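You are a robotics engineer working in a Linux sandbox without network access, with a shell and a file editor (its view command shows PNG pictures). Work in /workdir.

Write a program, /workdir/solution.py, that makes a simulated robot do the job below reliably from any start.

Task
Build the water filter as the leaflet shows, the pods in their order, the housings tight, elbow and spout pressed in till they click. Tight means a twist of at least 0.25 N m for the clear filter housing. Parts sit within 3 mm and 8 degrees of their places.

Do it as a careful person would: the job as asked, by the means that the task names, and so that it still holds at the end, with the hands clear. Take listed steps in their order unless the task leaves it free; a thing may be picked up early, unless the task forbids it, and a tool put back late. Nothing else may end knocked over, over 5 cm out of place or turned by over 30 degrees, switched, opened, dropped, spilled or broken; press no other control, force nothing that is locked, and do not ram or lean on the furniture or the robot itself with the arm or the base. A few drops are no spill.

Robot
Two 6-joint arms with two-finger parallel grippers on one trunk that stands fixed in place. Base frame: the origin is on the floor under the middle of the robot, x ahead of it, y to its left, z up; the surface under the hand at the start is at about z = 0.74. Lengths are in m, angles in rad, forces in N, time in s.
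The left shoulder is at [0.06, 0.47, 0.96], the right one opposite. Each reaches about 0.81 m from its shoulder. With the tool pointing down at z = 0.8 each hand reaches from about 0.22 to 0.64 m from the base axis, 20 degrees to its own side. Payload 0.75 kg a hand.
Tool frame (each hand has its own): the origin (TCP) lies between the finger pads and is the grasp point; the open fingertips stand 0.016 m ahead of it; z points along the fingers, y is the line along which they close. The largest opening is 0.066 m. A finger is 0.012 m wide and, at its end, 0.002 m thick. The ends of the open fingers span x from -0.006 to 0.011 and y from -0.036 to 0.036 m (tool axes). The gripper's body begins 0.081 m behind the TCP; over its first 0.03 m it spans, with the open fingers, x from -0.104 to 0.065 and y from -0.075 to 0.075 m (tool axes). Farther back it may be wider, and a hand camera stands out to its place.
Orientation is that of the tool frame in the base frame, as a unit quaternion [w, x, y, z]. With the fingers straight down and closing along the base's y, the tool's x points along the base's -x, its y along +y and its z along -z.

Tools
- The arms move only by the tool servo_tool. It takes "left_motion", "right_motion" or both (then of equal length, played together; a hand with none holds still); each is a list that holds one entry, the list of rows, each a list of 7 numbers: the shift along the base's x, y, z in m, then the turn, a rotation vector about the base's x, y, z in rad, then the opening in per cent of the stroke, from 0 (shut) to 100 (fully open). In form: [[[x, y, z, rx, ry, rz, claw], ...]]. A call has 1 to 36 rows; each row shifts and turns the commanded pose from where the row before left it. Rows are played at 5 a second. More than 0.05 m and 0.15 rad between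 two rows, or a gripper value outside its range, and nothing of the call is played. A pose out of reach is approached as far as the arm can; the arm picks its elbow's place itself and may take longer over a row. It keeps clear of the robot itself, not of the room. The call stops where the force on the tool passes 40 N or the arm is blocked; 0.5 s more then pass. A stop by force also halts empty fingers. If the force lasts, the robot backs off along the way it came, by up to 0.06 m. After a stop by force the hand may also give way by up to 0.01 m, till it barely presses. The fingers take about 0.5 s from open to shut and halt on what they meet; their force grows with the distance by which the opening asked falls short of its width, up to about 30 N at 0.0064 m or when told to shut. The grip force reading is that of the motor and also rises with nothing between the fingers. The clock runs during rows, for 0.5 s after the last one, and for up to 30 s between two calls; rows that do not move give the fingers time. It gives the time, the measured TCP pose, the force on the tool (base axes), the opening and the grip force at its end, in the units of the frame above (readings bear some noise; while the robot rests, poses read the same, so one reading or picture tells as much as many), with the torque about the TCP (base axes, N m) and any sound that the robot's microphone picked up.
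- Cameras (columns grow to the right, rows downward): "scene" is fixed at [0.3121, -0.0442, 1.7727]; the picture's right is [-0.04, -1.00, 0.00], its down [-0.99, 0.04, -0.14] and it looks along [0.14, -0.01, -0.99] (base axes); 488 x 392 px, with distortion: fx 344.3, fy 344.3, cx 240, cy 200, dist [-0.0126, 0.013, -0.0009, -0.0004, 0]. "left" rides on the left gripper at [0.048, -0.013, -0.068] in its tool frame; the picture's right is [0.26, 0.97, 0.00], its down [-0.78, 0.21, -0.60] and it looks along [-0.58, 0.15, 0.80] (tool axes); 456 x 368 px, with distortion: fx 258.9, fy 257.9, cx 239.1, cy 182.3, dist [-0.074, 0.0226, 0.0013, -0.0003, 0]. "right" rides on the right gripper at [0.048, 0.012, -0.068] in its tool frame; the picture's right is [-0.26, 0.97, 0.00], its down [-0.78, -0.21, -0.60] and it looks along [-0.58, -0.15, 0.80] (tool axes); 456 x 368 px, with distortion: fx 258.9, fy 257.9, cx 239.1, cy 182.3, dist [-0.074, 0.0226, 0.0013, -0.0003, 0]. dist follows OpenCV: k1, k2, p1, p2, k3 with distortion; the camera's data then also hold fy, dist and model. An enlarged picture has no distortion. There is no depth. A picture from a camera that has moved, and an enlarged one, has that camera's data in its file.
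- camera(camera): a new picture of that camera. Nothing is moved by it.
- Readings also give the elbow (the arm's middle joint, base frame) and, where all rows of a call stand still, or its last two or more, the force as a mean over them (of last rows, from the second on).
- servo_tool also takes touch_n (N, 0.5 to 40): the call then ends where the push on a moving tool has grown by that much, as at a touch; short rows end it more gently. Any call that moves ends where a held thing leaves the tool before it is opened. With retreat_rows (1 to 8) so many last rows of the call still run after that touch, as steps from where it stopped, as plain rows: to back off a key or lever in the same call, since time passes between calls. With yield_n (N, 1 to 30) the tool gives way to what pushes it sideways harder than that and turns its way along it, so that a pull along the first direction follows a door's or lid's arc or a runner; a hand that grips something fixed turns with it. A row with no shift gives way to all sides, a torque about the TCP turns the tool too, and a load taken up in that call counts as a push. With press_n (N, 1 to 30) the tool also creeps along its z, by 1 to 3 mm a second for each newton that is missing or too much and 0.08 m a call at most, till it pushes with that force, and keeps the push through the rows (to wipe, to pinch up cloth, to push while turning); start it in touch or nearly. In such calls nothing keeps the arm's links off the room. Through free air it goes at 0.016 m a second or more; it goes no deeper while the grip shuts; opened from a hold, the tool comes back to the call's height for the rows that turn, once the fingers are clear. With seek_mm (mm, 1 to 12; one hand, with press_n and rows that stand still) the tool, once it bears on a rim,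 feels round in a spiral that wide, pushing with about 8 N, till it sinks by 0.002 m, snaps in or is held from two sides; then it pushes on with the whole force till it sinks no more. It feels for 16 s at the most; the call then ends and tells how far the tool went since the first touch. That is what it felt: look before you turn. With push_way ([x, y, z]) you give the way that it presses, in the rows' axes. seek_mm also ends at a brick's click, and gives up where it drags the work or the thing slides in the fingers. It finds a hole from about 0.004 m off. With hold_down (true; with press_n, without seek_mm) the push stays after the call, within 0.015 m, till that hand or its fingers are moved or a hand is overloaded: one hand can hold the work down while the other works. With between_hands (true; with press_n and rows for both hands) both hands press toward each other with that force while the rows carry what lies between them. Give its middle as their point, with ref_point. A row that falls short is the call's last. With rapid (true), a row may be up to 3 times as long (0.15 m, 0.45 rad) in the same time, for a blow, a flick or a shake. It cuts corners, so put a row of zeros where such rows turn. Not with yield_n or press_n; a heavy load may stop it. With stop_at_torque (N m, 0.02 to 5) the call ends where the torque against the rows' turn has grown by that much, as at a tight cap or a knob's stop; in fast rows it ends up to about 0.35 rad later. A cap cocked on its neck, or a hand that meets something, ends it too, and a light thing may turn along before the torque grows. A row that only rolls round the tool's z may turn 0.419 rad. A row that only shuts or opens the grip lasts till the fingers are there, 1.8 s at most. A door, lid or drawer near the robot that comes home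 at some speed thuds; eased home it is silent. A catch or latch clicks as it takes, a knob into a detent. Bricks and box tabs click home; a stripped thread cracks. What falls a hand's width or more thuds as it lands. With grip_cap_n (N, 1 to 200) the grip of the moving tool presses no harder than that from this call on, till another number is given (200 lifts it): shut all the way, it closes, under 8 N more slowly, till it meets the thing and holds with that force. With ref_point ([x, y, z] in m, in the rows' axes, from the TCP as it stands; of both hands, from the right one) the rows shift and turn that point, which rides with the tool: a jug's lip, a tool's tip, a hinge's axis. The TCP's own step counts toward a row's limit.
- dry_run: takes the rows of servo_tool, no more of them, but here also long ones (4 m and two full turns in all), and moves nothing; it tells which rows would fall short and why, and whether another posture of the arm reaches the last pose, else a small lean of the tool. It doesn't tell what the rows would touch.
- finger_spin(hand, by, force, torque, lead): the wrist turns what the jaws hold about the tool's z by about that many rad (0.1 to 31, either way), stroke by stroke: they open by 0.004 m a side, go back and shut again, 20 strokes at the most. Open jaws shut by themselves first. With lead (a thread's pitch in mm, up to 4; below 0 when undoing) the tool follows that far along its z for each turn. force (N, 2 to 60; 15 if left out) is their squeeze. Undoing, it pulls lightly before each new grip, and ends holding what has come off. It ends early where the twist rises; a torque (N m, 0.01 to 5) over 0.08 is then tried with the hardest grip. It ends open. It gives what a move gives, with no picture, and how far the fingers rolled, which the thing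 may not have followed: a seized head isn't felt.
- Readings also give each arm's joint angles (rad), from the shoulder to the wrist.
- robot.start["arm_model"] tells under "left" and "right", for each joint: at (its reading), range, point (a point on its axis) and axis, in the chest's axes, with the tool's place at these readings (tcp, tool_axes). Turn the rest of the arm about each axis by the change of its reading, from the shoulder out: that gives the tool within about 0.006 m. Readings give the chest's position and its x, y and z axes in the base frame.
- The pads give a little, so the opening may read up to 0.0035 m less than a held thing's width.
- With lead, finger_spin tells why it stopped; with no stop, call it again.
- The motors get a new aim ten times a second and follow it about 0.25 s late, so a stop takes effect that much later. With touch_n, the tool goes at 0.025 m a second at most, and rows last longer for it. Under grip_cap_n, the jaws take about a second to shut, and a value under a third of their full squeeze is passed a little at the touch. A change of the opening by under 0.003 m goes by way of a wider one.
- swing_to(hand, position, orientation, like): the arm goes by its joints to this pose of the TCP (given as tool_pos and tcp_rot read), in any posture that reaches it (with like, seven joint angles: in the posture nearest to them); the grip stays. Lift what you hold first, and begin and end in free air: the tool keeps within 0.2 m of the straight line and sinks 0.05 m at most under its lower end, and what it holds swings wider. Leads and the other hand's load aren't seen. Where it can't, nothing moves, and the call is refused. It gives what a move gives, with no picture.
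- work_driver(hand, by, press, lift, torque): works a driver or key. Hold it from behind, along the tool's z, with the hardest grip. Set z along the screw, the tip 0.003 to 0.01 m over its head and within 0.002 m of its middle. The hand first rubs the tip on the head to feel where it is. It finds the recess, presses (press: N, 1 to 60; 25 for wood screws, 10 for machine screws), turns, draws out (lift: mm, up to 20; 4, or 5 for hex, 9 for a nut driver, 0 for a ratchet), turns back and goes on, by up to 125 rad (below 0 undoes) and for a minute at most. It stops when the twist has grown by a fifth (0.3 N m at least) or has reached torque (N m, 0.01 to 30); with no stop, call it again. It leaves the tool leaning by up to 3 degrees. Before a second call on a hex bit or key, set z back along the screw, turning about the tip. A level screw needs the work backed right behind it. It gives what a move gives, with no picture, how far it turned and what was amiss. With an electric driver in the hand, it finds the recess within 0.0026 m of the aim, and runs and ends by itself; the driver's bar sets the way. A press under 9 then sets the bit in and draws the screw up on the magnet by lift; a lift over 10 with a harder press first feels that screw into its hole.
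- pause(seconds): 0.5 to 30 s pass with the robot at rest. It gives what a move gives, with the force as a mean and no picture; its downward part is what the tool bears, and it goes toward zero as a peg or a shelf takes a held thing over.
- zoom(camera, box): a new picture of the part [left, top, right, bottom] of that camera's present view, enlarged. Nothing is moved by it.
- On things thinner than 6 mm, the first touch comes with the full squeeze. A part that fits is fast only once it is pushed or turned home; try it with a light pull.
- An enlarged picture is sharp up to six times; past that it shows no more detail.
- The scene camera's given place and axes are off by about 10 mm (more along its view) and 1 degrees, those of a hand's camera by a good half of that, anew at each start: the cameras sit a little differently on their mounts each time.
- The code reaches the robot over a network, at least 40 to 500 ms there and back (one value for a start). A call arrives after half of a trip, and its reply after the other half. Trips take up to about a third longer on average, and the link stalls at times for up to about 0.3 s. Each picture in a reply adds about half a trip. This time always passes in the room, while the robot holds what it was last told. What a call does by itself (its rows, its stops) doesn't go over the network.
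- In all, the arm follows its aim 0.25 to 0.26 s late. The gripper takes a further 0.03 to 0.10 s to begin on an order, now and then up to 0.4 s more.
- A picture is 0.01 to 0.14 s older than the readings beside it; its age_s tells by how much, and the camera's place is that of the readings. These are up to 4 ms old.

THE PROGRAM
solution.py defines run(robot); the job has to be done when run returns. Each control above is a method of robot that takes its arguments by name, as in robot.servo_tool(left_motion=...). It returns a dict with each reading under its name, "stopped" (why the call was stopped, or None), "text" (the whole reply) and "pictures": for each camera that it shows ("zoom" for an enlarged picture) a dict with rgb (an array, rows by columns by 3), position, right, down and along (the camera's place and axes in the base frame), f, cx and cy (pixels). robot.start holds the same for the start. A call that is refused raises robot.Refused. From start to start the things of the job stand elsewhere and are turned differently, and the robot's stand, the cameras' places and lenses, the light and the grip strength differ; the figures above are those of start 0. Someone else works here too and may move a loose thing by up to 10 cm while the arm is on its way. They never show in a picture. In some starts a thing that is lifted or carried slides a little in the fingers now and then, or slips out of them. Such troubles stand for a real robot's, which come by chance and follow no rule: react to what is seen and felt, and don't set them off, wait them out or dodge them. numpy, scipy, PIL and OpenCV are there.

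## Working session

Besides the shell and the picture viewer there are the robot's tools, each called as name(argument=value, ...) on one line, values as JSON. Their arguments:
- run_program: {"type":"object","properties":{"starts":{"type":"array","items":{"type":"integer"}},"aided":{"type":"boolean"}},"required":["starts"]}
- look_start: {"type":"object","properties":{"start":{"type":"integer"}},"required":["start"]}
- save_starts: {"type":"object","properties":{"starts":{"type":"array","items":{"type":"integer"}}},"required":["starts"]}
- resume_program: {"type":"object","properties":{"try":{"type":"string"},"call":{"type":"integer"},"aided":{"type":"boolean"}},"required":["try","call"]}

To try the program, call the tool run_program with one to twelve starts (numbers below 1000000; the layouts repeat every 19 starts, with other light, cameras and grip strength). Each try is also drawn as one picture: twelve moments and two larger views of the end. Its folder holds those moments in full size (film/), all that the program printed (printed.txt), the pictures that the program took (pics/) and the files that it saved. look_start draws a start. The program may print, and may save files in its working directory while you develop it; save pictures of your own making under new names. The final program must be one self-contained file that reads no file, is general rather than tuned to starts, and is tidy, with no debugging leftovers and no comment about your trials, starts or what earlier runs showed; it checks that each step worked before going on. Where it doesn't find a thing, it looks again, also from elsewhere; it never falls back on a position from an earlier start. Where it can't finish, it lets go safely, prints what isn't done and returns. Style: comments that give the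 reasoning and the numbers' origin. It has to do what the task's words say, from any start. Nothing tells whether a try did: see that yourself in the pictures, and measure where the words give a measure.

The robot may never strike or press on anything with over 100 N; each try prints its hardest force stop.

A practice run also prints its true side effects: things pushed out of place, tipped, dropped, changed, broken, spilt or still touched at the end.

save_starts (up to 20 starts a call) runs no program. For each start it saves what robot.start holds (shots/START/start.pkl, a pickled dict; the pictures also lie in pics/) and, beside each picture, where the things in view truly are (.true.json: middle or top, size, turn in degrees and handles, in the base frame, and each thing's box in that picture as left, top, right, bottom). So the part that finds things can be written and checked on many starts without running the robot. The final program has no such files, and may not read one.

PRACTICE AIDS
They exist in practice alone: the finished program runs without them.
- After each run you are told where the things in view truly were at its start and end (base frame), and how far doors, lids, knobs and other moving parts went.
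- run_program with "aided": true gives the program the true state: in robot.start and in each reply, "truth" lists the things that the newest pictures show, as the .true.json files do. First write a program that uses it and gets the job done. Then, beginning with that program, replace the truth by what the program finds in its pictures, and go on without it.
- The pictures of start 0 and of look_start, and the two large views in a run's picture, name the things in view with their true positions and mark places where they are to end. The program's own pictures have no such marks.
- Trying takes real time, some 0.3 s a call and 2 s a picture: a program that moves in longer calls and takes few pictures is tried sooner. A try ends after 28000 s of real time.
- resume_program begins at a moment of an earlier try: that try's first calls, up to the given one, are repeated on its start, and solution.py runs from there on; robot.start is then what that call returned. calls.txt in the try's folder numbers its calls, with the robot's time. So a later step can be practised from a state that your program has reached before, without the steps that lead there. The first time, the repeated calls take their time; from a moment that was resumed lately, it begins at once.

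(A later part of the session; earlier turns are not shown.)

```bash
cd /workdir && cat parts/45_cameras.py parts/50_world.py exp/dev.py
```

```text
# ---------------------------------------------------------------- cameras

class Camera:
    """The scene camera, or with an arm the one on its gripper."""

    def __init__(self, robot, name, arm=None):
        self.robot, self.name, self.arm = robot, name, arm
        self.whole = robot.start["pictures"][name]
        self.white = whitest([self.whole])
        self.mount = inv(arm.links(arm.q)[2]) @ told_pose(self.whole) if arm else told_pose(self.whole)

    def pose(self):
        return self.arm.tool() @ self.mount if self.arm else self.mount

    def snap(self):
        return self.robot.camera(camera=self.name)["pictures"][self.name]

    def enlarge(self, points, tiles=1):
        """Enlarged pictures, tiles by tiles of them, that together show the points."""
        whole, p = self.whole, apply(inv(self.pose()), points)
        pixels = whole["f"] * p[:, :2] / np.maximum(p[:, 2:], 0.01) + [whole["cx"], whole["cy"]]
        frame = np.array(np.shape(whole["rgb"])[1::-1])
        low = np.clip(pixels.min(0), 0, frame * 5 / 6)      # past six times there is no more detail
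        high = np.clip(pixels.max(0), low + frame / 6, frame)
        size = (high - low + 6 * (tiles - 1)) / tiles
        corners = low + (size - 6) * grid(range(tiles), range(tiles))
        return [self.robot.zoom(camera=self.name, box=[int(v) for v in (*corner, *(corner + size))])["pictures"]["zoom"]
                for corner in corners]

    def calibrate(self, shots, landmarks, others):
        """Finds the errors of the arm's readings from pictures of known things.

        shots holds (joint readings, picture, what blocked the view). The errors are a
        shift of the arm's base, an offset of each joint and the camera's seat on the gripper.
        """
        arm, told = self.arm, self.mount
        self.white = whitest([picture for _, picture, _ in shots])
        views = [View([picture], None, self.white, blockers) for _, picture, blockers in shots]
        readings = np.array([q for q, _, _ in shots])
        likely = np.array([15, 15, 20, 25, 6, 6, 40, 40, 40, 5, 5, 5, 7, 7, 7]) * 1e-3

        def poses(errors):
            arm.base_error, arm.joint_error, seat = np.split(errors * likely, [3, 9])
            self.mount = told @ nudged(np.eye(4), seat)
            return arm.tool(readings) @ self.mount

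        def misfit(errors):
            return np.r_[errors, (weights @ step_between(seen, poses(errors))[..., None]).ravel()]
        errors = np.zeros(15)
        for shifts, turns in ((0.01, 0.045), (0.003, 0.01), (0.002, 0.005)):
            freedoms, weights = [], []
            for view, T in zip(views, poses(errors)):
                view.T = T
                freedoms.append(Freedom(view, shifts, turns))
                if turns > 0.005:
                    fit(freedoms[-1:], landmarks, [view], others)
            if turns <= 0.005:
                fit(freedoms + [flat(thing, 2 * MM, 0.005) for thing in landmarks[1:]], landmarks, views, others, roam=False)
            for freedom in freedoms:
                # Play in the joints leaves about 0.5 mm and 1.5 mrad that no offset explains.
                doubt = np.linalg.inv(freedom.knowledge) * np.outer(freedom.spread, freedom.spread)
                weights.append(np.linalg.inv(np.linalg.cholesky(doubt + np.diag(np.repeat([0.5e-3, 1.5e-3], 3) ** 2))))
            seen, weights = np.array([view.T for view in views]), np.array(weights)
            solution = least_squares(misfit, errors, loss="soft_l1", f_scale=2)
            errors = solution.x
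        return np.median(np.abs(solution.fun[15:]))
# ---------------------------------------------------------------- what is where

class Part(Thing):
    def __init__(self, kind, T, holder=None):
        super().__init__(kind, T)
        self.holder = holder    # the rack, bar or plate that it sits in, if any
        self.done = False

    @property
    def anchor(self):
        return apply(self.T, self.shape.anchor)

    @property
    def tilt(self):
        return angle_between(self.T[:3, 2], Z)


def sweep(shape, view, families, keep=12):
    """The best few poses of each family (one orientation, many places) with their scores, best first."""
    found = []
    for poses in families:
        outline = Outline(Thing(shape, pose(poses[0, :3, :3], poses[:, :3, 3].mean(0))), view, most=70)
        scores = outline.coarse(inv(view.T) @ poses, 4) / (len(outline.edges) + 6)
        good = np.flatnonzero(scores >= 0.5 * scores.max())
        found += [(scores[k], poses[k].copy()) for k in good[peaks(scores[good], poses[good, :2, 3], 0.024, keep)]]
    return sorted(found, key=lambda pair: -pair[0])


class World:
    """All that is on the table, as last seen."""

    def __init__(self, robot, arms):
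        self.arms, self.camera = arms, Camera(robot, "scene")
        self.eyes = {arm: Camera(robot, arm.side, arm) for arm in arms}
        self.fixtures, self.parts, self.missing, self.seen = [], [], [], {}
        self.plate = self.board = self.last_view = None

    def things(self, *but):
        return [thing for thing in self.fixtures + self.parts if thing not in but]

    def blockers(self, camera):
        """What of the robot may be in a camera's way: of its own arm, only the fingers."""
        return [body for arm in self.arms for body in arm.bodies()[:2 if arm is camera.arm else None]]

    def view(self, camera, points=None, tiles=1):
        pictures = [camera.snap()] if points is None else camera.enlarge(points, tiles)
        return View(pictures, camera.pose(), camera.white, self.blockers(camera))

    def area(self, spacing):
        """Spots all over the board and the strip of table round it."""
        return apply(self.board.T, grid(np.arange(-0.216, 0.34, spacing), np.arange(-0.396, 0.4, spacing), [0]))

    def locate(self, shape, view, spots, swing):
        """Finds a level thing that faces the robot to within 0.4 rad."""
        families = (shift(spots) @ turn(Z, yaw) for yaw in np.arange(-0.4, 0.41, swing))
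        tried = [Thing(shape, T) for _, T in sweep(shape, view, families, 4)]
        tried = [thing for thing in tried if all(norm(thing.T[:3, 3] - other.T[:3, 3]) > 0.03
                                                 for other in self.fixtures if other.shape in (RACK, BAR))][:8]
        shares = [fit([flat(thing, 4 * MM, swing / 2)], [thing], [view])[0] for thing in tried]
        if max(shares, default=0) < 0.3:
            raise Setback(f"the {shape.name} is not to be seen")
        return tried[int(np.argmax(shares))]

    def take_stock(self):
        """The first look: the plate fixes the frame, and all else is found round it."""
        reach = grid(np.arange(0.25, 0.8, 0.008), np.arange(-0.45, 0.45, 0.008), [PLATE_TOP])
        view = self.view(self.camera)
        plate = self.plate = self.locate(PLATE, view, reach, 0.05)
        board = self.board = self.locate(BOARD, view, reach + (BOARD_TOP - PLATE_TOP) * Z, 0.03)
        view = self.view(self.camera, self.area(0.03), 2)
        # The camera is not quite where it says; the level plate and board, of known size, tell where.
        fit([Freedom(view, 0.012, 0.018), flat(plate, 3 * MM, 0.01), flat(board, 3 * MM, 0.01)],
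            [plate, board], [view], roam=False)
        self.camera.mount, self.camera.white = view.T, whitest(view.pictures)
        behind = apply(plate.T, grid(np.arange(0.07, 0.35, 0.005), np.arange(-0.2, 0.2, 0.005), [-0.04]))
        leaflet = self.locate(Shape(LEAFLET.name, LEAFLET.solids + PRINT, 0.05), view, behind, 0.025)
        self.fixtures = [plate, board, Thing(LEAFLET, leaflet.T), Thing(TRUNK, np.eye(4)),
                         *(Thing(shape, board.T) for shape in (TABLE, WALL, CLUTTER))]
        self.parts = []
        for shape, contents in HOLDERS:
            solids = shape.solids + [solid.moved(T) for kind, T in contents for solid in kind.solids]
            holder = Thing(shape, self.locate(Shape(shape.name, solids), view, self.area(0.006), 0.1).T)
            self.fixtures.append(holder)
            self.parts += [Part(kind, holder.T @ T, holder) for kind, T in contents]
        self.missing = [*PODS, *[CAP] * 3, *CARTRIDGES[::-1], *[HOUSING] * 3]

    def landmarks(self):
        return [thing for thing in self.things() if thing.shape in (PLATE, BOARD, RING, RACK, BAR)]

    def assembly(self):
        """The plate and the parts that cannot wobble on it, as one landmark; and all other things."""
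        firm = [part for part in self.parts if part.done and part.shape in (RING, HOUSING, *CARTRIDGES)]
        solids = PLATE.solids + [part.shape.solids[0].moved(inv(self.plate.T) @ part.T) for part in firm]
        return Thing(Shape(PLATE.name, solids, 0.05), self.plate.T), self.things(self.plate, *firm)

    def askew(self, view):
        """How far off a distant camera may be, as seen from the plate."""
        return Freedom(view, 3.5 * MM, (0.005, 0.005, 0.02), shift(self.plate.T[:3, 3]))

    def inspect(self, part):
        """Measures a part on the plate with all three cameras, the hands parked; tells whether it is there."""
        base, others = self.assembly()
        points = around(part.middle, part.T[:3, 3] * (1 - Z) + PLATE_TOP * Z)
        views = [self.view(camera, points) for camera in (self.camera, *self.eyes.values())]
        for view in views:
            fit([self.askew(view)], [base], [view], [part, *others])
        return fit([Freedom(part, (2 * MM, 2 * MM, 4 * MM), 4 * MM / norm(part.shape.high - part.shape.middle),
                            shift(part.anchor))], [part], views, [base, *others])[0] > 0.4

    def carry_along(self, holder, before, but=()):
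        """Moves the parts in a holder as the holder has moved."""
        for part in self.parts:
            if part.holder is holder and part not in but:
                part.T = holder.T @ inv(before) @ part.T

    def survey(self, side_views=()):
        """Checks from above that all is still where it was, and searches for what is not."""
        view = self.view(self.camera, self.area(0.03), 2)
        for thing in self.things():
            if thing.shape in (PLATE, RACK, BAR):
                before = thing.T
                if thing is self.plate:     # a hand's camera leaves it with that arm's small errors
                    thing.T = swivel(shift((PLATE_TOP - before[2, 3]) * Z) @ before, before[:3, 3], arc(before[:3, 2], Z))
                if not self.still_there(thing, view, flat(thing, 2 * MM, 0.015)):
                    fit([flat(thing, 0.04, 0.15)], [thing], [view], self.things())
                self.carry_along(thing, before)
        for part in [part for part in self.parts if part.holder is not self.plate]:
            if not self.still_there(part, view, flat(part, 2 * MM, 0.06)):
                self.lose(part)
        if self.missing:
            views = [view] + [self.view(eye, self.area(0.03), 2) for eye in self.eyes.values()] + list(side_views)
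            for side_view in views[1:]:
                fit([Freedom(side_view, 2 * MM, 0.005)], self.landmarks(), [side_view], self.things())
            self.find_missing(views)
        if not self.missing:
            self.last_view = view

    def find_missing(self, views):
        # What has fallen or been moved shows as new edges, so those are searched first.
        # The first round takes only the plain cases, which may be what hides the others.
        first = views[0].news(self.last_view) if self.last_view else views[0]
        for hints, enough in [(first, 0.55), *((view, 0.43) for view in views)]:
            for kind in dict.fromkeys(self.missing):
                self.search(kind, views, hints, enough)

    def still_there(self, thing, view, freedom):
        share = fit([freedom], [thing], [view], self.things())[0]
        return share > 0.7 * self.seen.setdefault(thing, share)

    def add(self, part):
        self.missing.remove(part.shape)
        self.parts.append(part)

    def lose(self, part):
        self.parts.remove(part)
        self.missing.append(part.shape)

    def ground(self, spots):
        """The height of the fixtures at each spot."""
        levels = np.arange(TABLE_TOP, PLATE_TOP + 0.02, 2 * MM)
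        points = (spots[:, None] * (1 - Z) + (levels[:, None] - MM) * Z).reshape(-1, 3)
        solid = (gaps(points, self.fixtures) < 0).reshape(len(spots), -1)
        return np.where(solid, levels, TABLE_TOP).max(1)

    def search(self, kind, views, hints, enough):
        """Looks everywhere for the missing parts of a kind: standing, lying or propped on something."""
        spots = self.area(0.006)
        spots[:, 2] = self.ground(spots)
        spots = spots[gaps(spots + 0.012 * Z, self.things()) > 3 * MM]
        yaws = np.linspace(0, 2 * np.pi, 24 if kind.length > 0.04 else 8, endpoint=False)
        turns = [turn(Z, yaw) @ turn(X, tilt) for tilt in (*kind.rests, 30 * DEG, 52 * DEG)
                 for yaw in (yaws if abs(np.sin(tilt)) > 0.01 else [0])]
        wanted, tried, found = self.missing.count(kind), [], []
        ranked = sweep(kind, hints, (shift(spots) @ resting(kind, R) for R in turns), 2 + wanted)
        for score, T in ranked:
            part = Part(kind, T)
            alike = [other for other in tried if norm(part.middle - other.middle) < 0.02]
            if score < 0.6 * ranked[0][0] or len(tried) >= 12 * wanted or len(alike) > 3:
                continue
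            if any(T[:3, 2] @ other.T[:3, 2] > 0.9 for other in alike) or self.sunk(part) > 9 * MM:
                continue
            tried.append(Part(kind, T))
            found.append((self.weigh(part, views), part))
        for share, part in sorted(found, key=lambda pair: -pair[0]):
            apart = all(norm(part.middle - other.middle) > 0.02 for other in self.parts)
            if kind in self.missing and share > enough and apart and self.sunk(part) < 5 * MM:
                if kind.two_ended and part.T[:3, 2] @ (Z + 0.2 * X) < 0:
                    part.T = swivel(part.T, part.middle, np.pi * part.T[:3, 0])
                self.add(part)

    def sunk(self, part):
        """How deep the part would stick in other things."""
        return -gaps(apply(part.T, part.shape.surface), self.things(part)).min()

    def weigh(self, part, views):
        """Refines a guess at a loose part and tells how credible it is."""
        things = self.things()
        if fit([Freedom(part, (3 * MM, 3 * MM, MM), 0.15, shift(part.anchor))], [part], views[:1], things)[0] < 0.3:
            return 0
        share = fit([Freedom(part, (2 * MM, 2 * MM, 6 * MM), 0.15, shift(part.anchor))], [part], views, things)[0]
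        outcomes = [(share - 0.2 * (not self.propped(part)), part.T)]
        ups = turn(X, part.shape.rests)[:, 2, :3]
        if not part.shape.pointed:
            ups = ups @ turn(Z, np.arctan2(part.T[2, 0], part.T[2, 1]))[:3, :3]
        tip = min((arc(part.T[:3, :3] @ up, Z) for up in ups), key=norm)
        if norm(tip) < 0.3:     # it may well lie flat
            part.T = swivel(part.T, part.anchor, tip)
            part.T = shift((self.ground(part.middle[None])[0] - apply(part.T, part.shape.surface)[:, 2].min()) * Z) @ part.T
            outcomes.append((fit([flat(part, 2 * MM, 0.05)], [part], views, things)[0] + 0.05, part.T))
        share, part.T = max(outcomes, key=lambda pair: pair[0])
        return share

    def propped(self, part):
        """Whether it touches something well above its lowest point."""
        surface = apply(part.T, part.shape.surface)
        return gaps(surface[surface[:, 2] > surface[:, 2].min() + 7 * MM], self.things(part)).min(initial=1) < 4 * MM


def around(*points):
    return np.vstack([point + 0.04 * grid(*[(-1, 1)] * 3) for point in points])


def resting(kind, R):
    """The pose with orientation R whose middle is over the origin and whose lowest point is level with it."""
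    return shift(-apply(R, kind.middle) * (1 - Z) - apply(R, kind.surface)[:, 2].min() * Z) @ R
# ================================================================ DEV HARNESS
import pickle as _pk, os as _os, time as _time, traceback as _tb, json as _json, resource as _res
np.set_printoptions(precision=1, suppress=True, linewidth=200)
cv2.setNumThreads(1)
exec(open('/workdir/exp/draw.py').read())
_CFG = _json.load(open('/workdir/tmp/cfg.json'))
class _D: calls = 0; t = 0; n = 0; depth = 0; truth = {}; job = None; log = None; robot = None; t0 = _time.time(); mock = False; cur = None
def _log(*a):
    _D.log.write('%4d %6.1f ' % (_D.calls, _D.t) + ' ' * _D.depth + ' '.join(str(x) for x in a) + '\n'); _D.log.flush()
_print = print
def print(*a, **k):
    _log('PRINT', *a)
    if not str(a[0]).startswith('setback') or _D.mock: _print(*a, **k)
class _Robot:
    def __init__(s, r): s._r = r; s.start = r.start; s.Refused = r.Refused
    def __getattr__(s, name):
        f = getattr(s._r, name)
        def g(**k):
            _D.calls += 1
            r = f(**k); _D.t = r.get('time_s', _D.t)
            if r.get('truth'): _D.truth[k.get('camera')] = (_D.calls, r['truth'])
            if r.get('stopped'): _log('STOP', name, r['stopped'], '|', r['text'][:260].replace('\n', ' '))
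            if 'heard' in r.get('text', ''): _log('HEARD', r['text'].partition('heard')[2][:60].replace('\n', ' '))
            return r
        return g
def _names():
    N = {}
    for k, v in globals().items():
        if isinstance(v, Shape) or (isinstance(v, type) and v.__module__ == Shape.__module__): N[k] = v
        elif k in ('PODS', 'CARTRIDGES', 'FINGERS', 'PALMS'): N.update({f'{k}{i}': x for i, x in enumerate(v)})
    N['robot'] = _D.robot; N['PALM'] = copy(PALMS[0])
    return N
def _save(obj, path):
    ids = {id(v): k for k, v in _names().items()}
    class P(_pk.Pickler):
        def persistent_id(s, o):
            if isinstance(o, View): return ('view', [dict(p, rgb=cv2.imencode('.jpg', np.asarray(p['rgb'], np.uint8), [1, 97, cv2.IMWRITE_JPEG_SAMPLING_FACTOR, cv2.IMWRITE_JPEG_SAMPLING_FACTOR_444])[1]) for p in o.pictures], o.T, o.white, o.blockers)
            return ids.get(id(o))
    with open(path, 'wb') as f: P(f).dump(obj)
def _load(path):
    N = _names(); seen = {}
    class U(_pk.Unpickler):
        def persistent_load(s, k):
            if isinstance(k, tuple):
                key = k[1][0]['rgb'].tobytes()
                if key not in seen: seen[key] = View([dict(p, rgb=cv2.imdecode(p['rgb'], 1)) for p in k[1]], *k[2:])
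                return seen[key]
            return N[k]
    with open(path, 'rb') as f: return U(f).load()
Arm.palm = property(lambda s: PALMS[s.side == 'right'], lambda s, v: None)
_vi = View.__init__
def _vinit(s, pictures, T, white, blockers): _vi(s, pictures, T, white, blockers); s.white = white
View.__init__ = _vinit
def _fmt(x):
    if isinstance(x, Thing): return '%s@%s t%.0f' % (x.shape.name, (x.middle * 1e3).round(), angle_between(x.T[:3, 2], Z) / DEG)
    if isinstance(x, Move):
        if x is NO_MOVE: return 'NO_MOVE'
        o = '%s c%.1f' % (x.sites[0].hand.arm.side, x.cost)
        for s, k in list(zip(x.sites, x.choices))[::max(1, len(x.sites) - 1)]:
            T = s.stops(k)[0]; o += ' [%s c%.1f hd%.0f tl%.0f q%s]' % (_fmt(s.part), s.cost[k], np.arctan2(T[1, 2], T[0, 2]) / DEG, np.arccos(-T[2, 2]) / DEG, s.hand.arm.joints(T))
        return o
    if isinstance(x, (Seat, str, bool, np.bool_)): return str(x)
    if isinstance(x, (float, np.floating)): return '%.3f' % x
    if isinstance(x, tuple): return ' '.join(_fmt(y) for y in x)
    if isinstance(x, Hand): return x.arm.side[0].upper()
    return ''
def _trace(cls, name, after=None, enter=True):
    f = getattr(cls, name, None)
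    if f is None: return
    def g(*a, **k):
        if enter: _log(name, _fmt(a))
        _D.depth += 1; t = _time.process_time(); c = _D.calls
        try: r = f(*a, **k)
        finally: _D.depth -= 1
        if after: _log(name, '->', after(r, *a, **k), '(%dc %.1fs)' % (_D.calls - c, _time.process_time() - t))
        return r
    g.__name__ = name; setattr(cls, name, g)
def _true(part):
    """error against the truth, in the plate's frame"""
    W = _D.job.world; L = [t for c, T in sorted(_D.truth.values(), key=lambda x: -x[0]) if c > _D.calls - 2 for t in T]
    for t in L:
        if 'manifold' in t['name'] or 'base' in t['name']: _D.plate = t
    L = [t for t in L if all(w in t['name'] for w in part.shape.name.split())]
    if not L: return ''
    G = shift(np.round((W.plate.T[:3, 3] - [.548, -.03, 0]) / .05) * .05 * [1, 1, 0] + [.54807, -.0301, .7817]) @ inv(W.plate.T)
    m = apply(G, part.middle); t = min(L, key=lambda t: norm(m - t['centre']))
    return 'TRUE err %s tilt %s' % ((m - t['centre']) * 1e3, t['tilt'])
def _picture(views, things, tag, about, plate=False, suffix=''):
    if _D.mock: return
    W = _D.job.world; ims = []; others = W.things()
    if plate: base, others = W.assembly(); things = things + [base]
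    for v in views:
        near = norm(v.T[:3, 3] - about) < .25
        ims.append(draw(v, things, others, scale=400 / (v.high - v.low)[1], text=tag) if near else draw(v, things, others, scale=400, about=about, size=.18, text=tag))
    cv2.imwrite('v/%04d%s.jpg' % (_D.calls, suffix), np.hstack([i[:399] for i in ims]))
_study = Hand.study
def _vs(t): return ' | vs mouth %s foot %s yaw %.1f' % ((t.T - _D.cur.mouth())[:3, 3] * 1e3, (t.T - _D.cur.foot())[:3, 3] * 1e3, _D.cur.yaw(t) / DEG) if _D.cur else ''
def _keep(W, obj):
    if _CFG.get('keep') and not _D.mock:
        lv, W.last_view = W.last_view, None; _save(obj, 'v/%04d.pkl' % _D.calls); W.last_view = lv
def _st(s, views, *fr):
    W = s.world; p0 = W.plate.T; th = [f.subject for f in fr]; T0 = [t.T for t in th]; plate = len(views) > 1; v0 = views[-1].T
    _keep(W, (s, views, fr, _D.cur))
    try: r = _study(s, views, *fr)
    finally: _picture(views, th, '%d %s' % (_D.calls, (th + [W.plate])[0].shape.name), th[0].anchor if th else _D.cur.foot()[:3, 3], plate)
    o = 'share %s' % np.array2string(np.array(_D.shares), precision=2)
    for t, T in zip(th, T0): o += ' | %s d%s r%.1f tilt %.1f' % (t.shape.name, (t.anchor - apply(T, t.shape.anchor)) * 1e3, angle_between(T[:3, 2], t.T[:3, 2]) / DEG, t.tilt / DEG)
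    if plate: o += ' | plate %s cam %s' % (step_between(p0, W.plate.T)[[0, 1, 2, 5]] * 1e3, (apply(views[1].T @ inv(v0), p0[:3, 3]) - p0[:3, 3]) * 1e3)
    if plate and th: o += _vs(th[0])
    _log('study', o, _true(th[0]) if th else '')
    return r
Hand.study = _st
_inspect = World.inspect
def _ins(W, part):
    _D.views = []; T0 = part.T; r = _inspect(W, part); sh = _D.shares[0]; T, part.T = part.T, T0; _keep(W, (W, _D.views[-3:], part, _D.cur)); part.T = T
    _picture(_D.views[-3:], [part], '%d inspect' % _D.calls, part.anchor, True)
    _log('inspect', part.shape.name, r, 'share %.2f tilt %.1f' % (sh, part.tilt / DEG), _vs(part), _true(part))
    return r
World.inspect = _ins
_fit = fit
def fit(*a, **k):
    _D.shares = _fit(*a, **k)
    if _D.cur and len(a[1]) == 1 and getattr(a[1][0], 'done', 0) and len(a[2]) == 2:
        t = a[1][0]; _log('core', t.shape.name, 'share %.2f tilt %.1f top %s' % (_D.shares[0], t.tilt / DEG, (apply(t.T, t.shape.length * Z) - _D.cur.foot()[:3, 3])[:2] * 1e3))
        _picture(a[2], [t], '%d core' % _D.calls, t.middle, False, 'c')
    return _D.shares
def _off(arm, T): d = step_between(T, arm.tool()); return 'off %s %.1fdeg' % (d[:3] * 1e3, norm(d[3:]) / DEG)
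for _n in ('pick', 'insert', 'release', 'set_down', 'screw', 'calibrate', 'reach_for'): _trace(Hand, _n)
for _n in ('relay', 'fill', 'snap_in', 'screw_on'): _trace(Job, _n)
_trace(World, 'lose')
_trace(Job, 'access', lambda r, s, p, **k: _fmt(p) + ' %s %.1f' % (list(k), r), False); _trace(Job, 'plan', lambda r, *a, **k: _fmt(r), False); _trace(Job, 'stroke', lambda r, *a, **k: _fmt(r), False)
_trace(Arm, 'settle', lambda r, s, T, *a, **k: _off(s, T) + ' trim %s' % (s.trim * 1e3).round(), False)
_trace(Arm, 'grip', lambda r, s, *a, **k: 'w %.1f' % (s.width * 1e3), False)
_trace(Hand, 'advance', lambda r, s, T, *a, **k: _off(s.arm, T) + ' F %s' % s.arm.force, False)
_trace(Hand, 'travel', lambda r, s, q: _off(s.arm, s.arm.tool(q)) + ' q %s' % q, False)
_trace(Hand, 'twist', lambda r, s, a, *b, **k: '%.0f ' % (a / DEG) + _off(s.arm, s.arm.tool(s.arm.goal)) + ' Mz %.2f F %s' % (s.arm.torque[2], s.arm.force), False)
_trace(Hand, 'hook', lambda r, s, T: _off(s.arm, T) + ' F %s' % s.arm.force, False); _trace(Job, 'look_round')
_trace(Hand, 'entered', lambda r, *a: r, False); _trace(Hand, 'press', lambda r, *a: r, False)
_trace(Camera, 'calibrate', lambda r, s, *a: '%.2f %s %s' % (r, s.arm.base_error * 1e3, s.arm.joint_error * 1e3), False)
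_view = World.view
def _vw(s, camera, *a, **k):
    v = _view(s, camera, *a, **k)
    if camera is s.camera: _D.scene = v
    _D.views = getattr(_D, 'views', [])[-2:] + [v]
    return v
World.view = _vw
def _sv(r, W, *a, **k):
    if not _D.mock: cv2.imwrite('v/s%04d.jpg' % _D.calls, draw(_D.scene, W.things(), scale=760, about=W.board.T[:3, 3] + .05 * X, size=.8, text=_os.path.basename(_os.getcwd()) + ' %d' % _D.calls))
    return 'missing %s weak %s' % ([k.name for k in W.missing], [(t.shape.name, round(float(x), 2)) for t, x in W.seen.items() if x < .5 and t in W.things() and not getattr(t, 'done', 0)])
_trace(World, 'survey', _sv, False)
_search = World.search
def _se(s, kind, views, *a):
    if not _D.mock and getattr(_D, 'saved', 0) != _D.calls: _D.saved = _D.calls; _save((s, views), 'v/search%04d.pkl' % _D.calls)
    n = len(s.parts); _search(s, kind, views, *a); _log('search', kind.name, [_fmt(p) for p in s.parts[n:]])
World.search = _se
class _Enough(BaseException): pass
_persist = Job.persist
def _ps(s, step, *a, **k):
    _D.n += 1
    if _D.n <= getattr(s, '_skip', 0): return
    _D.cur = a[0] if a and isinstance(a[0], Seat) else None
    if _D.n > 4 and step.__name__ != 'free_hands':
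        a0 = a[0] if a else ''
        try: s.free_hands()
        except Setback as e: _log('setback before checkpoint', e)
        if not _D.mock and (step.__name__ == 'fill' or not getattr(_D, 'first', 0)):
            _D.first = 1; _D.robot.pause(seconds=.5); s._skip = _D.n - 1; _save(s, 'ck_%04d.pkl' % _D.calls); _log('CHECKPOINT', step.__name__, a0, 'real %.0fs cpu %.0fs mem %dMB' % (_time.time() - _D.t0, _time.process_time(), _res.getrusage(0).ru_maxrss / 1024))
        if _CFG.get('until') and _CFG['until'] in f'{step.__name__} {a0}' or _os.path.exists('/workdir/tmp/halt'): raise _Enough
    if 'tries' in _CFG: k['tries'] = _CFG['tries']
    return _persist(s, step, *a, **k)
Job.persist = _ps
_Job, _run = Job, run
_ji = Job.__init__
def _jinit(s, robot):
    if _D.resume: s.__dict__.update(_load(_D.resume).__dict__)
    else: _ji(s, robot)
    _D.job = s
Job.__init__ = _jinit
def run(robot):
    _os.makedirs('v', exist_ok=True); _D.log = open('log.txt', 'w'); _D.robot = _Robot(robot); _D.resume = None
    if robot.start.get('time_s', 0) > 1:
        _D.resume = _CFG['resume']; _D.calls = int(_D.resume[-8:-4])
    try: _run(_D.robot)
    except _Enough: pass
    except Exception: _log(_tb.format_exc()); _print('CRASH', _tb.format_exc().splitlines()[-1])
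    _log('END', sum(bool(s.part) for s in _D.job.seats), 'seats; real %.0fs cpu %.0fs' % (_time.time() - _D.t0, _time.process_time()))
_route = route
def route(arm, q, obstacles, load):
    try: return _route(arm, q, obstacles, load)
    except Setback:
        stops = [arm.goal, raised(arm, arm.goal, 1.0), raised(arm, q, 1.0), q]
        for n, (a, b) in enumerate(zip(stops, stops[1:])):
            path = np.linspace(a, b, 20); P = np.concatenate([arm_points(arm, path, max(arm.opening, arm.width)), apply(arm.tool(path), load)], 1); m = P.shape[1]
            _log('ROUTE leg', n, a, arm.tool(a)[:3, 3] * 1e3, [(t.shape.name, round(d.min() * 1e3), int(i[d.argmin()] // m), (apply(inv(arm.tool(a)), P[0, i[d.argmin()] % m]) * 1e3).round().tolist()) for t, i, d in nearby(P.reshape(-1, 3), obstacles, .01) if d.min() < .004])
        raise
```

```bash
cd /workdir && cat parts/60_planning.py; cat tmp/sm.py tmp/lg.sh tmp/rs.py tmp/dl.py tmp/ed.py build.py
```

```text
# ---------------------------------------------------------------- planning
# Plans keep clear of the joints' ends, of a straight elbow and of a straight wrist.
EASY_LOW = np.array([-2.0, -1.2, 0.45, -2.85, 0.17, -2.85])
EASY_HIGH = np.array([2.0, 1.212, 2.8, 2.85, 2.08, 2.85])
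PAD = 3 * MM * X     # the fingertips' middle is this far off the tool's axis


class Grasps:
    """Ways to hold a part, as tool poses in its frame. Runs of `alike` differ only by a turn about its axis.

    leeway is how much sooner than the part the fingertips may touch down.
    """

    def __init__(self, kind, poses, widths, costs, leeway=0.3 * MM):
        self.poses, self.widths, self.costs, self.leeway = poses, widths, costs, leeway
        self.alike = 1 if kind.pointed else 36
        self.openings = np.minimum(widths + 0.018, STROKE)
        # How far back the hand must be for its fingertips to clear the part by 2 cm.
        x, _, z = np.moveaxis(apply(inv(poses), kind.surface[::3]), -1, 0)
        self.backs = np.maximum(0.036 - np.where(np.abs(x) < 0.025, z, 0).min(1), 0.04)


def crowding(distance, margin):
    """What it costs to come that near to something: little beyond the margin, ever more within it."""
    room = np.maximum(distance, -MM) - margin
    return np.where(distance > 0, 2.5 * np.exp(-room / (4 * MM)) + (np.minimum(room, 0) / (1.2 * MM)) ** 2, np.inf)


@cache
def all_grasps(kind):
    poses, widths, costs = [], [], []
    for grip in kind.grips:
        for pitch in grip.pitches:
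            ring = (shift(MM * (grip.height * Z + grip.aside * X)) @ leaning(np.array(grip.bearings) * DEG, pitch * DEG)
                    @ shift(-PAD - MM * (grip.edgeward * X + grip.ahead * Z)))
            for run in np.split(ring, len(ring) if kind.pointed else 1):
                fingers, palm = (gaps(apply(run[0], points), [Thing(kind, np.eye(4))], 0.03).min()
                                 for points in (finger_points((grip.width + 2) * MM)[0], PALMS[0].surface))
                if fingers > 0 and palm > 4 * MM:
                    poses += list(run)
                    widths += [grip.width * MM] * len(run)
                    costs += [grip.cost + crowding(palm, 6 * MM)] * len(run)
    return Grasps(kind, np.array(poses), np.array(widths), np.array(costs))


def present_grasps(kind, hold, width):
    """The one grasp that a hand has, with all the turns about the part's axis that change nothing."""
    turns = turn(Z, np.arange(1 if kind.pointed else 36) * 10 * DEG)
    return Grasps(kind, turns @ inv(hold), np.full(len(turns), width), np.zeros(len(turns)), 6 * MM)


def finger_points(openings):
    return np.concatenate([finger.surface + side * np.reshape(openings, (-1, 1, 1)) / 2 * Y
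                           for finger, side in zip(FINGERS, (1, -1))], 1)


def arm_points(arm, q, openings):
    """For each posture, points on the fingers, the palm and the underside of the forearm."""
    elbow, wrist, tool = arm.links(q + arm.joint_error)
    forearm = np.linspace(wrist, elbow, 12, axis=1)[:, :8, None] + 0.035 * unit(spokes(1, 1)[::2] - Z)
    return arm.base_error + np.concatenate(
        [apply(tool, finger_points(openings)), apply(tool, arm.palm.surface), forearm.reshape(len(q), -1, 3)], 1)


def drawn_back(tool, distance):
    """The tool moved back along its fingers; a flat hand also rises, clear of the table and of a straight wrist."""
    pitch = np.arctan2(-tool[..., 2, 0], -tool[..., 2, 2])
    return tool @ turn(Y, 0.4 * (pitch - np.clip(pitch, -35 * DEG, 35 * DEG))) @ shift(-np.multiply.outer(distance, Z))


def headroom(part, obstacles):
    """How far the part has to be lifted to come free."""
    surface = apply(part.T, part.shape.surface)
    return next((lift for lift in np.arange(0.025, 0.14, 0.005)
                 if gaps(surface + lift * Z, obstacles, 0.02).min() > 0.015), 0.04)


class Site:
    """A pose at which a hand is to take up or set down a part, with the cost of each grasp there.

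    The open hand comes and goes along its fingers; the loaded one straight up or down, by rise.
    """

    def __init__(self, hand, part, grasps, obstacles, extra=0.0, rise=None):
        self.hand, self.part, self.grasps, self.obstacles = hand, part, grasps, obstacles
        self.rise = headroom(part, obstacles) if rise is None else rise
        self.cost, self.checked = np.full(len(grasps.poses), np.inf, np.float32), np.zeros(len(grasps.poses), bool)
        index = np.flatnonzero(grasps.poses[:, :3, 2] @ part.T[2, :3] < -np.cos(70 * DEG))
        for stops in (1, 3):
            tools = self.stops(index)[:stops]
            q = hand.arm.joints(tools)
            easy = np.all((q > EASY_LOW) & (q < EASY_HIGH) & (np.abs(q - q[0]) < 1), (0, 2))
            index, q, tool = index[easy], q[:, easy], tools[0, easy]
        self.cost[index] = (
            extra + grasps.costs[index]
            + ((np.arccos(np.minimum(-tool[:, 2, 2], 1)) - 28 * DEG) / (28 * DEG)) ** 2
            + 3 * np.clip(tool[:, 2, 0] + 0.3, 0, 1)     # the camera sees best from below the fingers
            + 2 * np.abs(tool[:, 2, 1])                  # fingers side by side disturb a part least
            # The arm follows its orders badly when stretched out or with a straight wrist.
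            + 10 * np.clip(0.95 - q[..., 2].min(0), 0, 1) ** 2 + 40 * np.clip(0.6 - q[..., 4].min(0), 0, 1) ** 3
            + 600 * np.clip(q[0, :, 1] - 1.12, 0, 1) ** 2 + 0.15 * (q[0, :, 3] ** 2 + q[0, :, 5] ** 2))

    def stops(self, index):
        """The tool's poses: at the part, drawn back, and lifted."""
        at = self.part.T @ self.grasps.poses[index]
        return np.stack([at, drawn_back(at, self.grasps.backs[index]), shift(self.rise * Z) @ at])

    def check(self, index):
        """Adds to these grasps' costs for each thing that the arm comes near."""
        arm, (at, back, lifted) = self.hand.arm, self.stops(index)
        q = arm.joints(np.concatenate([at, (at + back) / 2, back, (at + lifted) / 2, lifted]))
        points = arm_points(arm, q, np.tile(self.grasps.openings[index], 5)).reshape(5, len(index), -1, 3)
        points = np.concatenate([points, points[2::2] + 0.025 * Z, points[2:3] + 0.05 * Z])    # and on, upward
        # The fingertips may all but touch; the farther back, the more room is asked.
        margin = np.minimum(0.06 * (0.016 - apply(inv(at[0]), points[0, 0])[:, 2]), 6 * MM)
        leeway = np.where(margin < 1.5 * MM, self.grasps.leeway, 0)
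        for _, near, distance in nearby(points.reshape(-1, 3), self.obstacles, 0.018):
            cost, (_, grasp, point) = np.zeros(len(index)), np.unravel_index(near, points.shape[:3])
            np.maximum.at(cost, grasp, crowding(distance + leeway[point], margin[point]))
            self.cost[index] += cost
        self.checked[index] = True


Move = namedtuple("Move", "cost sites choices")
NO_MOVE = Move(np.inf, (), ())


def best_move(sites, limit=np.inf, rigid=False):
    """The cheapest grasp that serves at all the sites; unless rigid, a round part may end turned any way.

    Looking for collisions is the dear part, so it is done only for the grasps that are in the lead.
    """
    alike = 1 if rigid else sites[0].grasps.alike
    while True:
        tables = [site.cost.reshape(-1, alike) for site in sites]
        total = sum(table.min(1) for table in tables)
        row = total.argmin()
        if total[row] >= limit:
            return NO_MOVE
        choices = [row * alike + table[row].argmin() for table in tables]
        if all(site.checked[k] for site, k in zip(sites, choices)):
            return Move(total[row], sites, choices)
        for site, table, k in zip(sites, tables, choices):
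            if not site.checked[k]:
                open_ = np.flatnonzero(~site.checked & np.isfinite(site.cost + np.repeat(total, alike)))
                promise = site.cost[open_] + total[open_ // alike] - table.min(1)[open_ // alike]
                site.check(open_[np.argsort(promise)[:24]])


def best_site(sites):
    """The best of several ways to set down what a hand holds."""
    best = NO_MOVE
    for site in sorted(sites, key=lambda site: site.cost.min()):
        best = min(best, best_move([site], best.cost), key=lambda move: move.cost)
    return best


def best_chain(layers):
    """The first of the cheapest moves that take a part to one place of each layer in turn, with the cost of all.

    A place is a pair of sites, one for each hand.
    """
    alike = layers[0][0][0].grasps.alike
    while all(layers):
        tables = [np.array([[site.cost for site in place] for place in layer]).reshape(len(layer), 2, -1, alike).min(3)
                  for layer in layers]
        arriving = [tables[-1]]     # by place, hand and grasp: the cost of setting it down there and of all that follows
        for table in tables[-2::-1]:
            onward = (table + arriving[0].min(0)).min((1, 2))
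            arriving.insert(0, table + onward[:, None, None])
        if onward.min() == np.inf:
            break
        here, moves = onward.argmin(), []
        for k in range(len(layers) - 1):
            there, hand, _ = np.unravel_index((tables[k][here] + arriving[k + 1]).argmin(), tables[k + 1].shape)
            moves.append(best_move([layers[k][here][hand], layers[k + 1][there][hand]]))
            here = there
        cost = sum(move.cost for move in moves)
        if cost < onward.min() + 1.5 * len(moves) - 1:
            return moves[0]._replace(cost=cost)
    return NO_MOVE


def raised(arm, q, height):
    """The posture with the tool lifted to that height, and drawn in as far as the arm's reach demands."""
    T = arm.tool(q)
    T[2, 3] = max(T[2, 3], height)
    for posture in arm.joints(shift(np.outer(np.arange(0, 0.12, 0.01), unit((arm.shoulder - T[:3, 3]) * (1 - Z)))) @ T):
        if np.all((posture > EASY_LOW - 0.1) & (posture < EASY_HIGH + 0.06) & (np.abs(posture - q) < 1.5)):
            return posture
    return q - (T[2, 3] - arm.tool(q)[2, 3]) / norm(T[:2, 3] - arm.shoulder[:2]) * np.eye(6)[1]


def route(arm, q, obstacles, load):
    """Stops on a way to q that clears the obstacles: up, across and down, no higher than need be."""
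    ways, ends = [], arm.tool(np.array([arm.goal, q]))[:, :3, 3]
    for height in (0, 0.86, 0.9, 0.94, 0.98, 1.02, 1.07):
        stops = [raised(arm, arm.goal, height), raised(arm, q, height), q]
        stops = [stop for stop, other in zip(stops, (arm.goal, q)) if norm(stop - other) > 0.02] + [q]
        path = np.vstack([np.linspace(a, b, int(norm(b - a) / 0.045) + 2) for a, b in zip([arm.goal, *stops], stops)])
        tools = arm.tool(path)
        points = np.concatenate([arm_points(arm, path, max(arm.opening, arm.width)), apply(tools, load)], 1)
        room = gaps(points.reshape(-1, 3), obstacles, 0.025).reshape(len(path), -1).min(1)
        # On the way 25 mm are wanted; near its ends, no more than can be had there.
        wanted = np.minimum((room[[0, -1], None] + 0.25 * norm(tools[:, :3, 3] - ends[:, None])).min(0), 0.025)
        ways.append((np.max(wanted - room), room.min() - min(room[0], room[-1], 3 * MM), stops))
        if ways[-1][0] < 4 * MM:
            break
    _, worst, stops = min(ways, key=lambda way: way[0])
    if worst < -2 * MM:
        raise Setback("no free way")
    return stops
"""python tmp/sm.py RUNPREFIX : compact log summary (troubles only)"""
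import sys,glob,re
for f in sorted(glob.glob(f'/workdir/runs/{sys.argv[1]}*/log.txt')):
    o=f.split('/')[-2]+':';L=open(f).read().splitlines();cur='';last=''
    for l,nx in zip(L,L[1:]+['']):
        m=re.match(r'\s*(\d+)\s+\S+\s+(\S+) *(.*)',l)
        if not m:continue
        c,k,r=m.groups();e=''
        if k=='fill':w=r.split();cur=' %s%s:'%(w[0][:3].upper(),w[-1] if 'station' in r else '')
        elif k=='relay':e='(relay %s@%s)'%(r.split('@')[0][:5],c)
        elif k=='lose' and 'inspect' not in nx:e='<lose %s@%s>'%(r.split('@')[0],c)
        elif k=='inspect' and ('False' in r or 'survey' in nx or 'search' in nx):e='<badseat@%s>'%c
        elif k=='PRINT' and r!=last:e='!!%s %s;'%(c,r.replace('setback: ','').replace('the ','')[:45]);last=r
        elif k=='STOP' and 'torque' not in r.split('|')[0]:e='<STOP@%s %s>'%(c,r.split('|')[0].split('): ')[-1][:28])
        elif k=='HEARD':e='<%s@%s>'%(r[:14].strip(': '),c)
        elif k=='entered' and 'False' in r:e='x'+c
        elif k in('END','Traceback','look_round','HALT'):cur='';e=k+'@'+c+' '+r
        if e:o+=cur+' '+e;cur=''
    print(o)
# sh tmp/lg.sh RUN FROM TO [grep] [width]
awk -v a=$2 -v b=$3 '$1+0>=a && $1+0<=b' /workdir/runs/$1/log.txt | grep -E "${4:-.}" | sed -E 's/^ *([0-9]+) +[0-9.]+ +/\1 /; s/ +/ /g; s/\[ /[/g; s/ \]/]/g; s/\([0-9]+c [0-9.]+s\)//; s/ yaw -?0.0//; s/study share //' | cut -c1-${5:-200}
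"""replay saved studies: python tmp/rs.py RUN [calls..] -> tmp/v/NNNN.jpg"""
exec(open('/workdir/tmp/dl.py').read())
run_=sys.argv[1];fs=sorted(glob.glob(f'/workdir/runs/{run_}/v/[01]*.pkl')) if len(sys.argv)<3 else [f'/workdir/runs/{run_}/v/{int(c):04d}.pkl' for c in sys.argv[2:]]
os.makedirs('tmp/v',exist_ok=True);os.chdir('tmp');_D.mock=False;_D.log=sys.stdout
for f in fs:
    h,views,fr,_D.cur=_load(f);_D.calls=int(f[-8:-4]);_D.job=h;t=time.process_time()
    if isinstance(h,World):
        h.world=h;it=iter(views)
        def vw(*a):v=next(it);_D.views.append(v);return v
        h.view=vw;h.inspect(fr);continue
    try:h.study(views,*fr)
    except Setback as e:print(e)
    _D.t=time.process_time()-t
import sys,os,glob,time
os.environ['OPENBLAS_NUM_THREADS']='1';os.chdir('/workdir');sys.path.insert(0,'tmp')
exec(compile(open('tmp/sol.py').read(),'tmp/sol.py','exec'));exec(compile(open('exp/dev.py').read(),'exp/dev.py','exec'))
from mont import mont
_CFG.clear();_D.mock=True;_D.log=open('/dev/null','w');_D.robot=object();print=_print
def why(J,part,hand,ghosts=()):
    s=Site(hand,part,all_grasps(part.shape),hand.obstacles(part)+list(ghosts));arm=hand.arm
    idx=np.flatnonzero(np.isfinite(s.cost));print(hand.arm.side,len(idx),'reachable, rise',s.rise)
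    for k in idx[np.argsort(s.cost[idx])][:40]:
        at,back,lifted=s.stops(k);q=arm.joints(np.stack([at,back,lifted]));P=arm_points(arm,q,s.grasps.openings[k])
        o=[(t.shape.name,round(d.min()*1e3),int(i[d.argmin()]//P.shape[1]),(apply(inv(at),P[0,i[d.argmin()]%P.shape[1]])*1e3).round().astype(int).tolist()) for t,i,d in nearby(P.reshape(-1,3),s.obstacles,.01) if d.min()<.0057]
        print(k,'hd %.0f tl %.0f up %.1f'%(np.arctan2(at[1,2],at[0,2])/DEG,np.arccos(-at[2,2])/DEG,at[2,0]),q[0],o)
def rect(view,T,xs,ys):
    """picture of the plane z=0 of T: rows along xs, columns along ys (mm)"""
    P=apply(inv(view.T)@T,grid(xs,ys,[0])*MM).reshape(len(xs),len(ys),3);x,y=P[...,0]/P[...,2],P[...,1]/P[...,2];im=np.zeros(x.shape+(3,),np.uint8)
    for p in view.pictures:
        k1,k2,p1,p2,_=p.get('dist',np.zeros(5));r=x*x+y*y;k=1+k1*r+k2*r*r
        m=np.stack([x*k*p['f']+p['cx']-.5,y*k*p.get('fy',p['f'])+p['cy']-.5],-1).astype(np.float32)
        cv2.remap(np.ascontiguousarray(np.asarray(p['rgb'],np.uint8)[...,::-1]),m,None,cv2.INTER_CUBIC,im,cv2.BORDER_TRANSPARENT)
    return im
import glob
def sub(n,a,b,cnt=1):
    p=glob.glob(f'/workdir/parts/{n}*.py')[0] if isinstance(n,int) else n;s=open(p).read()
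    assert s.count(a)>=1,(p,a[:60]);assert cnt!=1 or s.count(a)==1,('many',p,a[:60]);open(p,'w').write(s.replace(a,b))
def between(n,a,b,new):
    p=glob.glob(f'/workdir/parts/{n}*.py')[0] if isinstance(n,int) else n;s=open(p).read()
    i=s.index(a);j=s.index(b,i+1) if b else len(s);open(p,'w').write(s[:i]+new+s[j:])
import sys,glob
src='\n\n'.join(open(f).read().rstrip('\n')+'\n' for f in sorted(glob.glob('/workdir/parts/*.py')))
open('/workdir/tmp/sol.py','w').write(src)
for f in sys.argv[1:]:src+='\n\n'+open(f).read()
compile(src,'solution.py','exec')
open('/workdir/solution.py','w').write(src)
```

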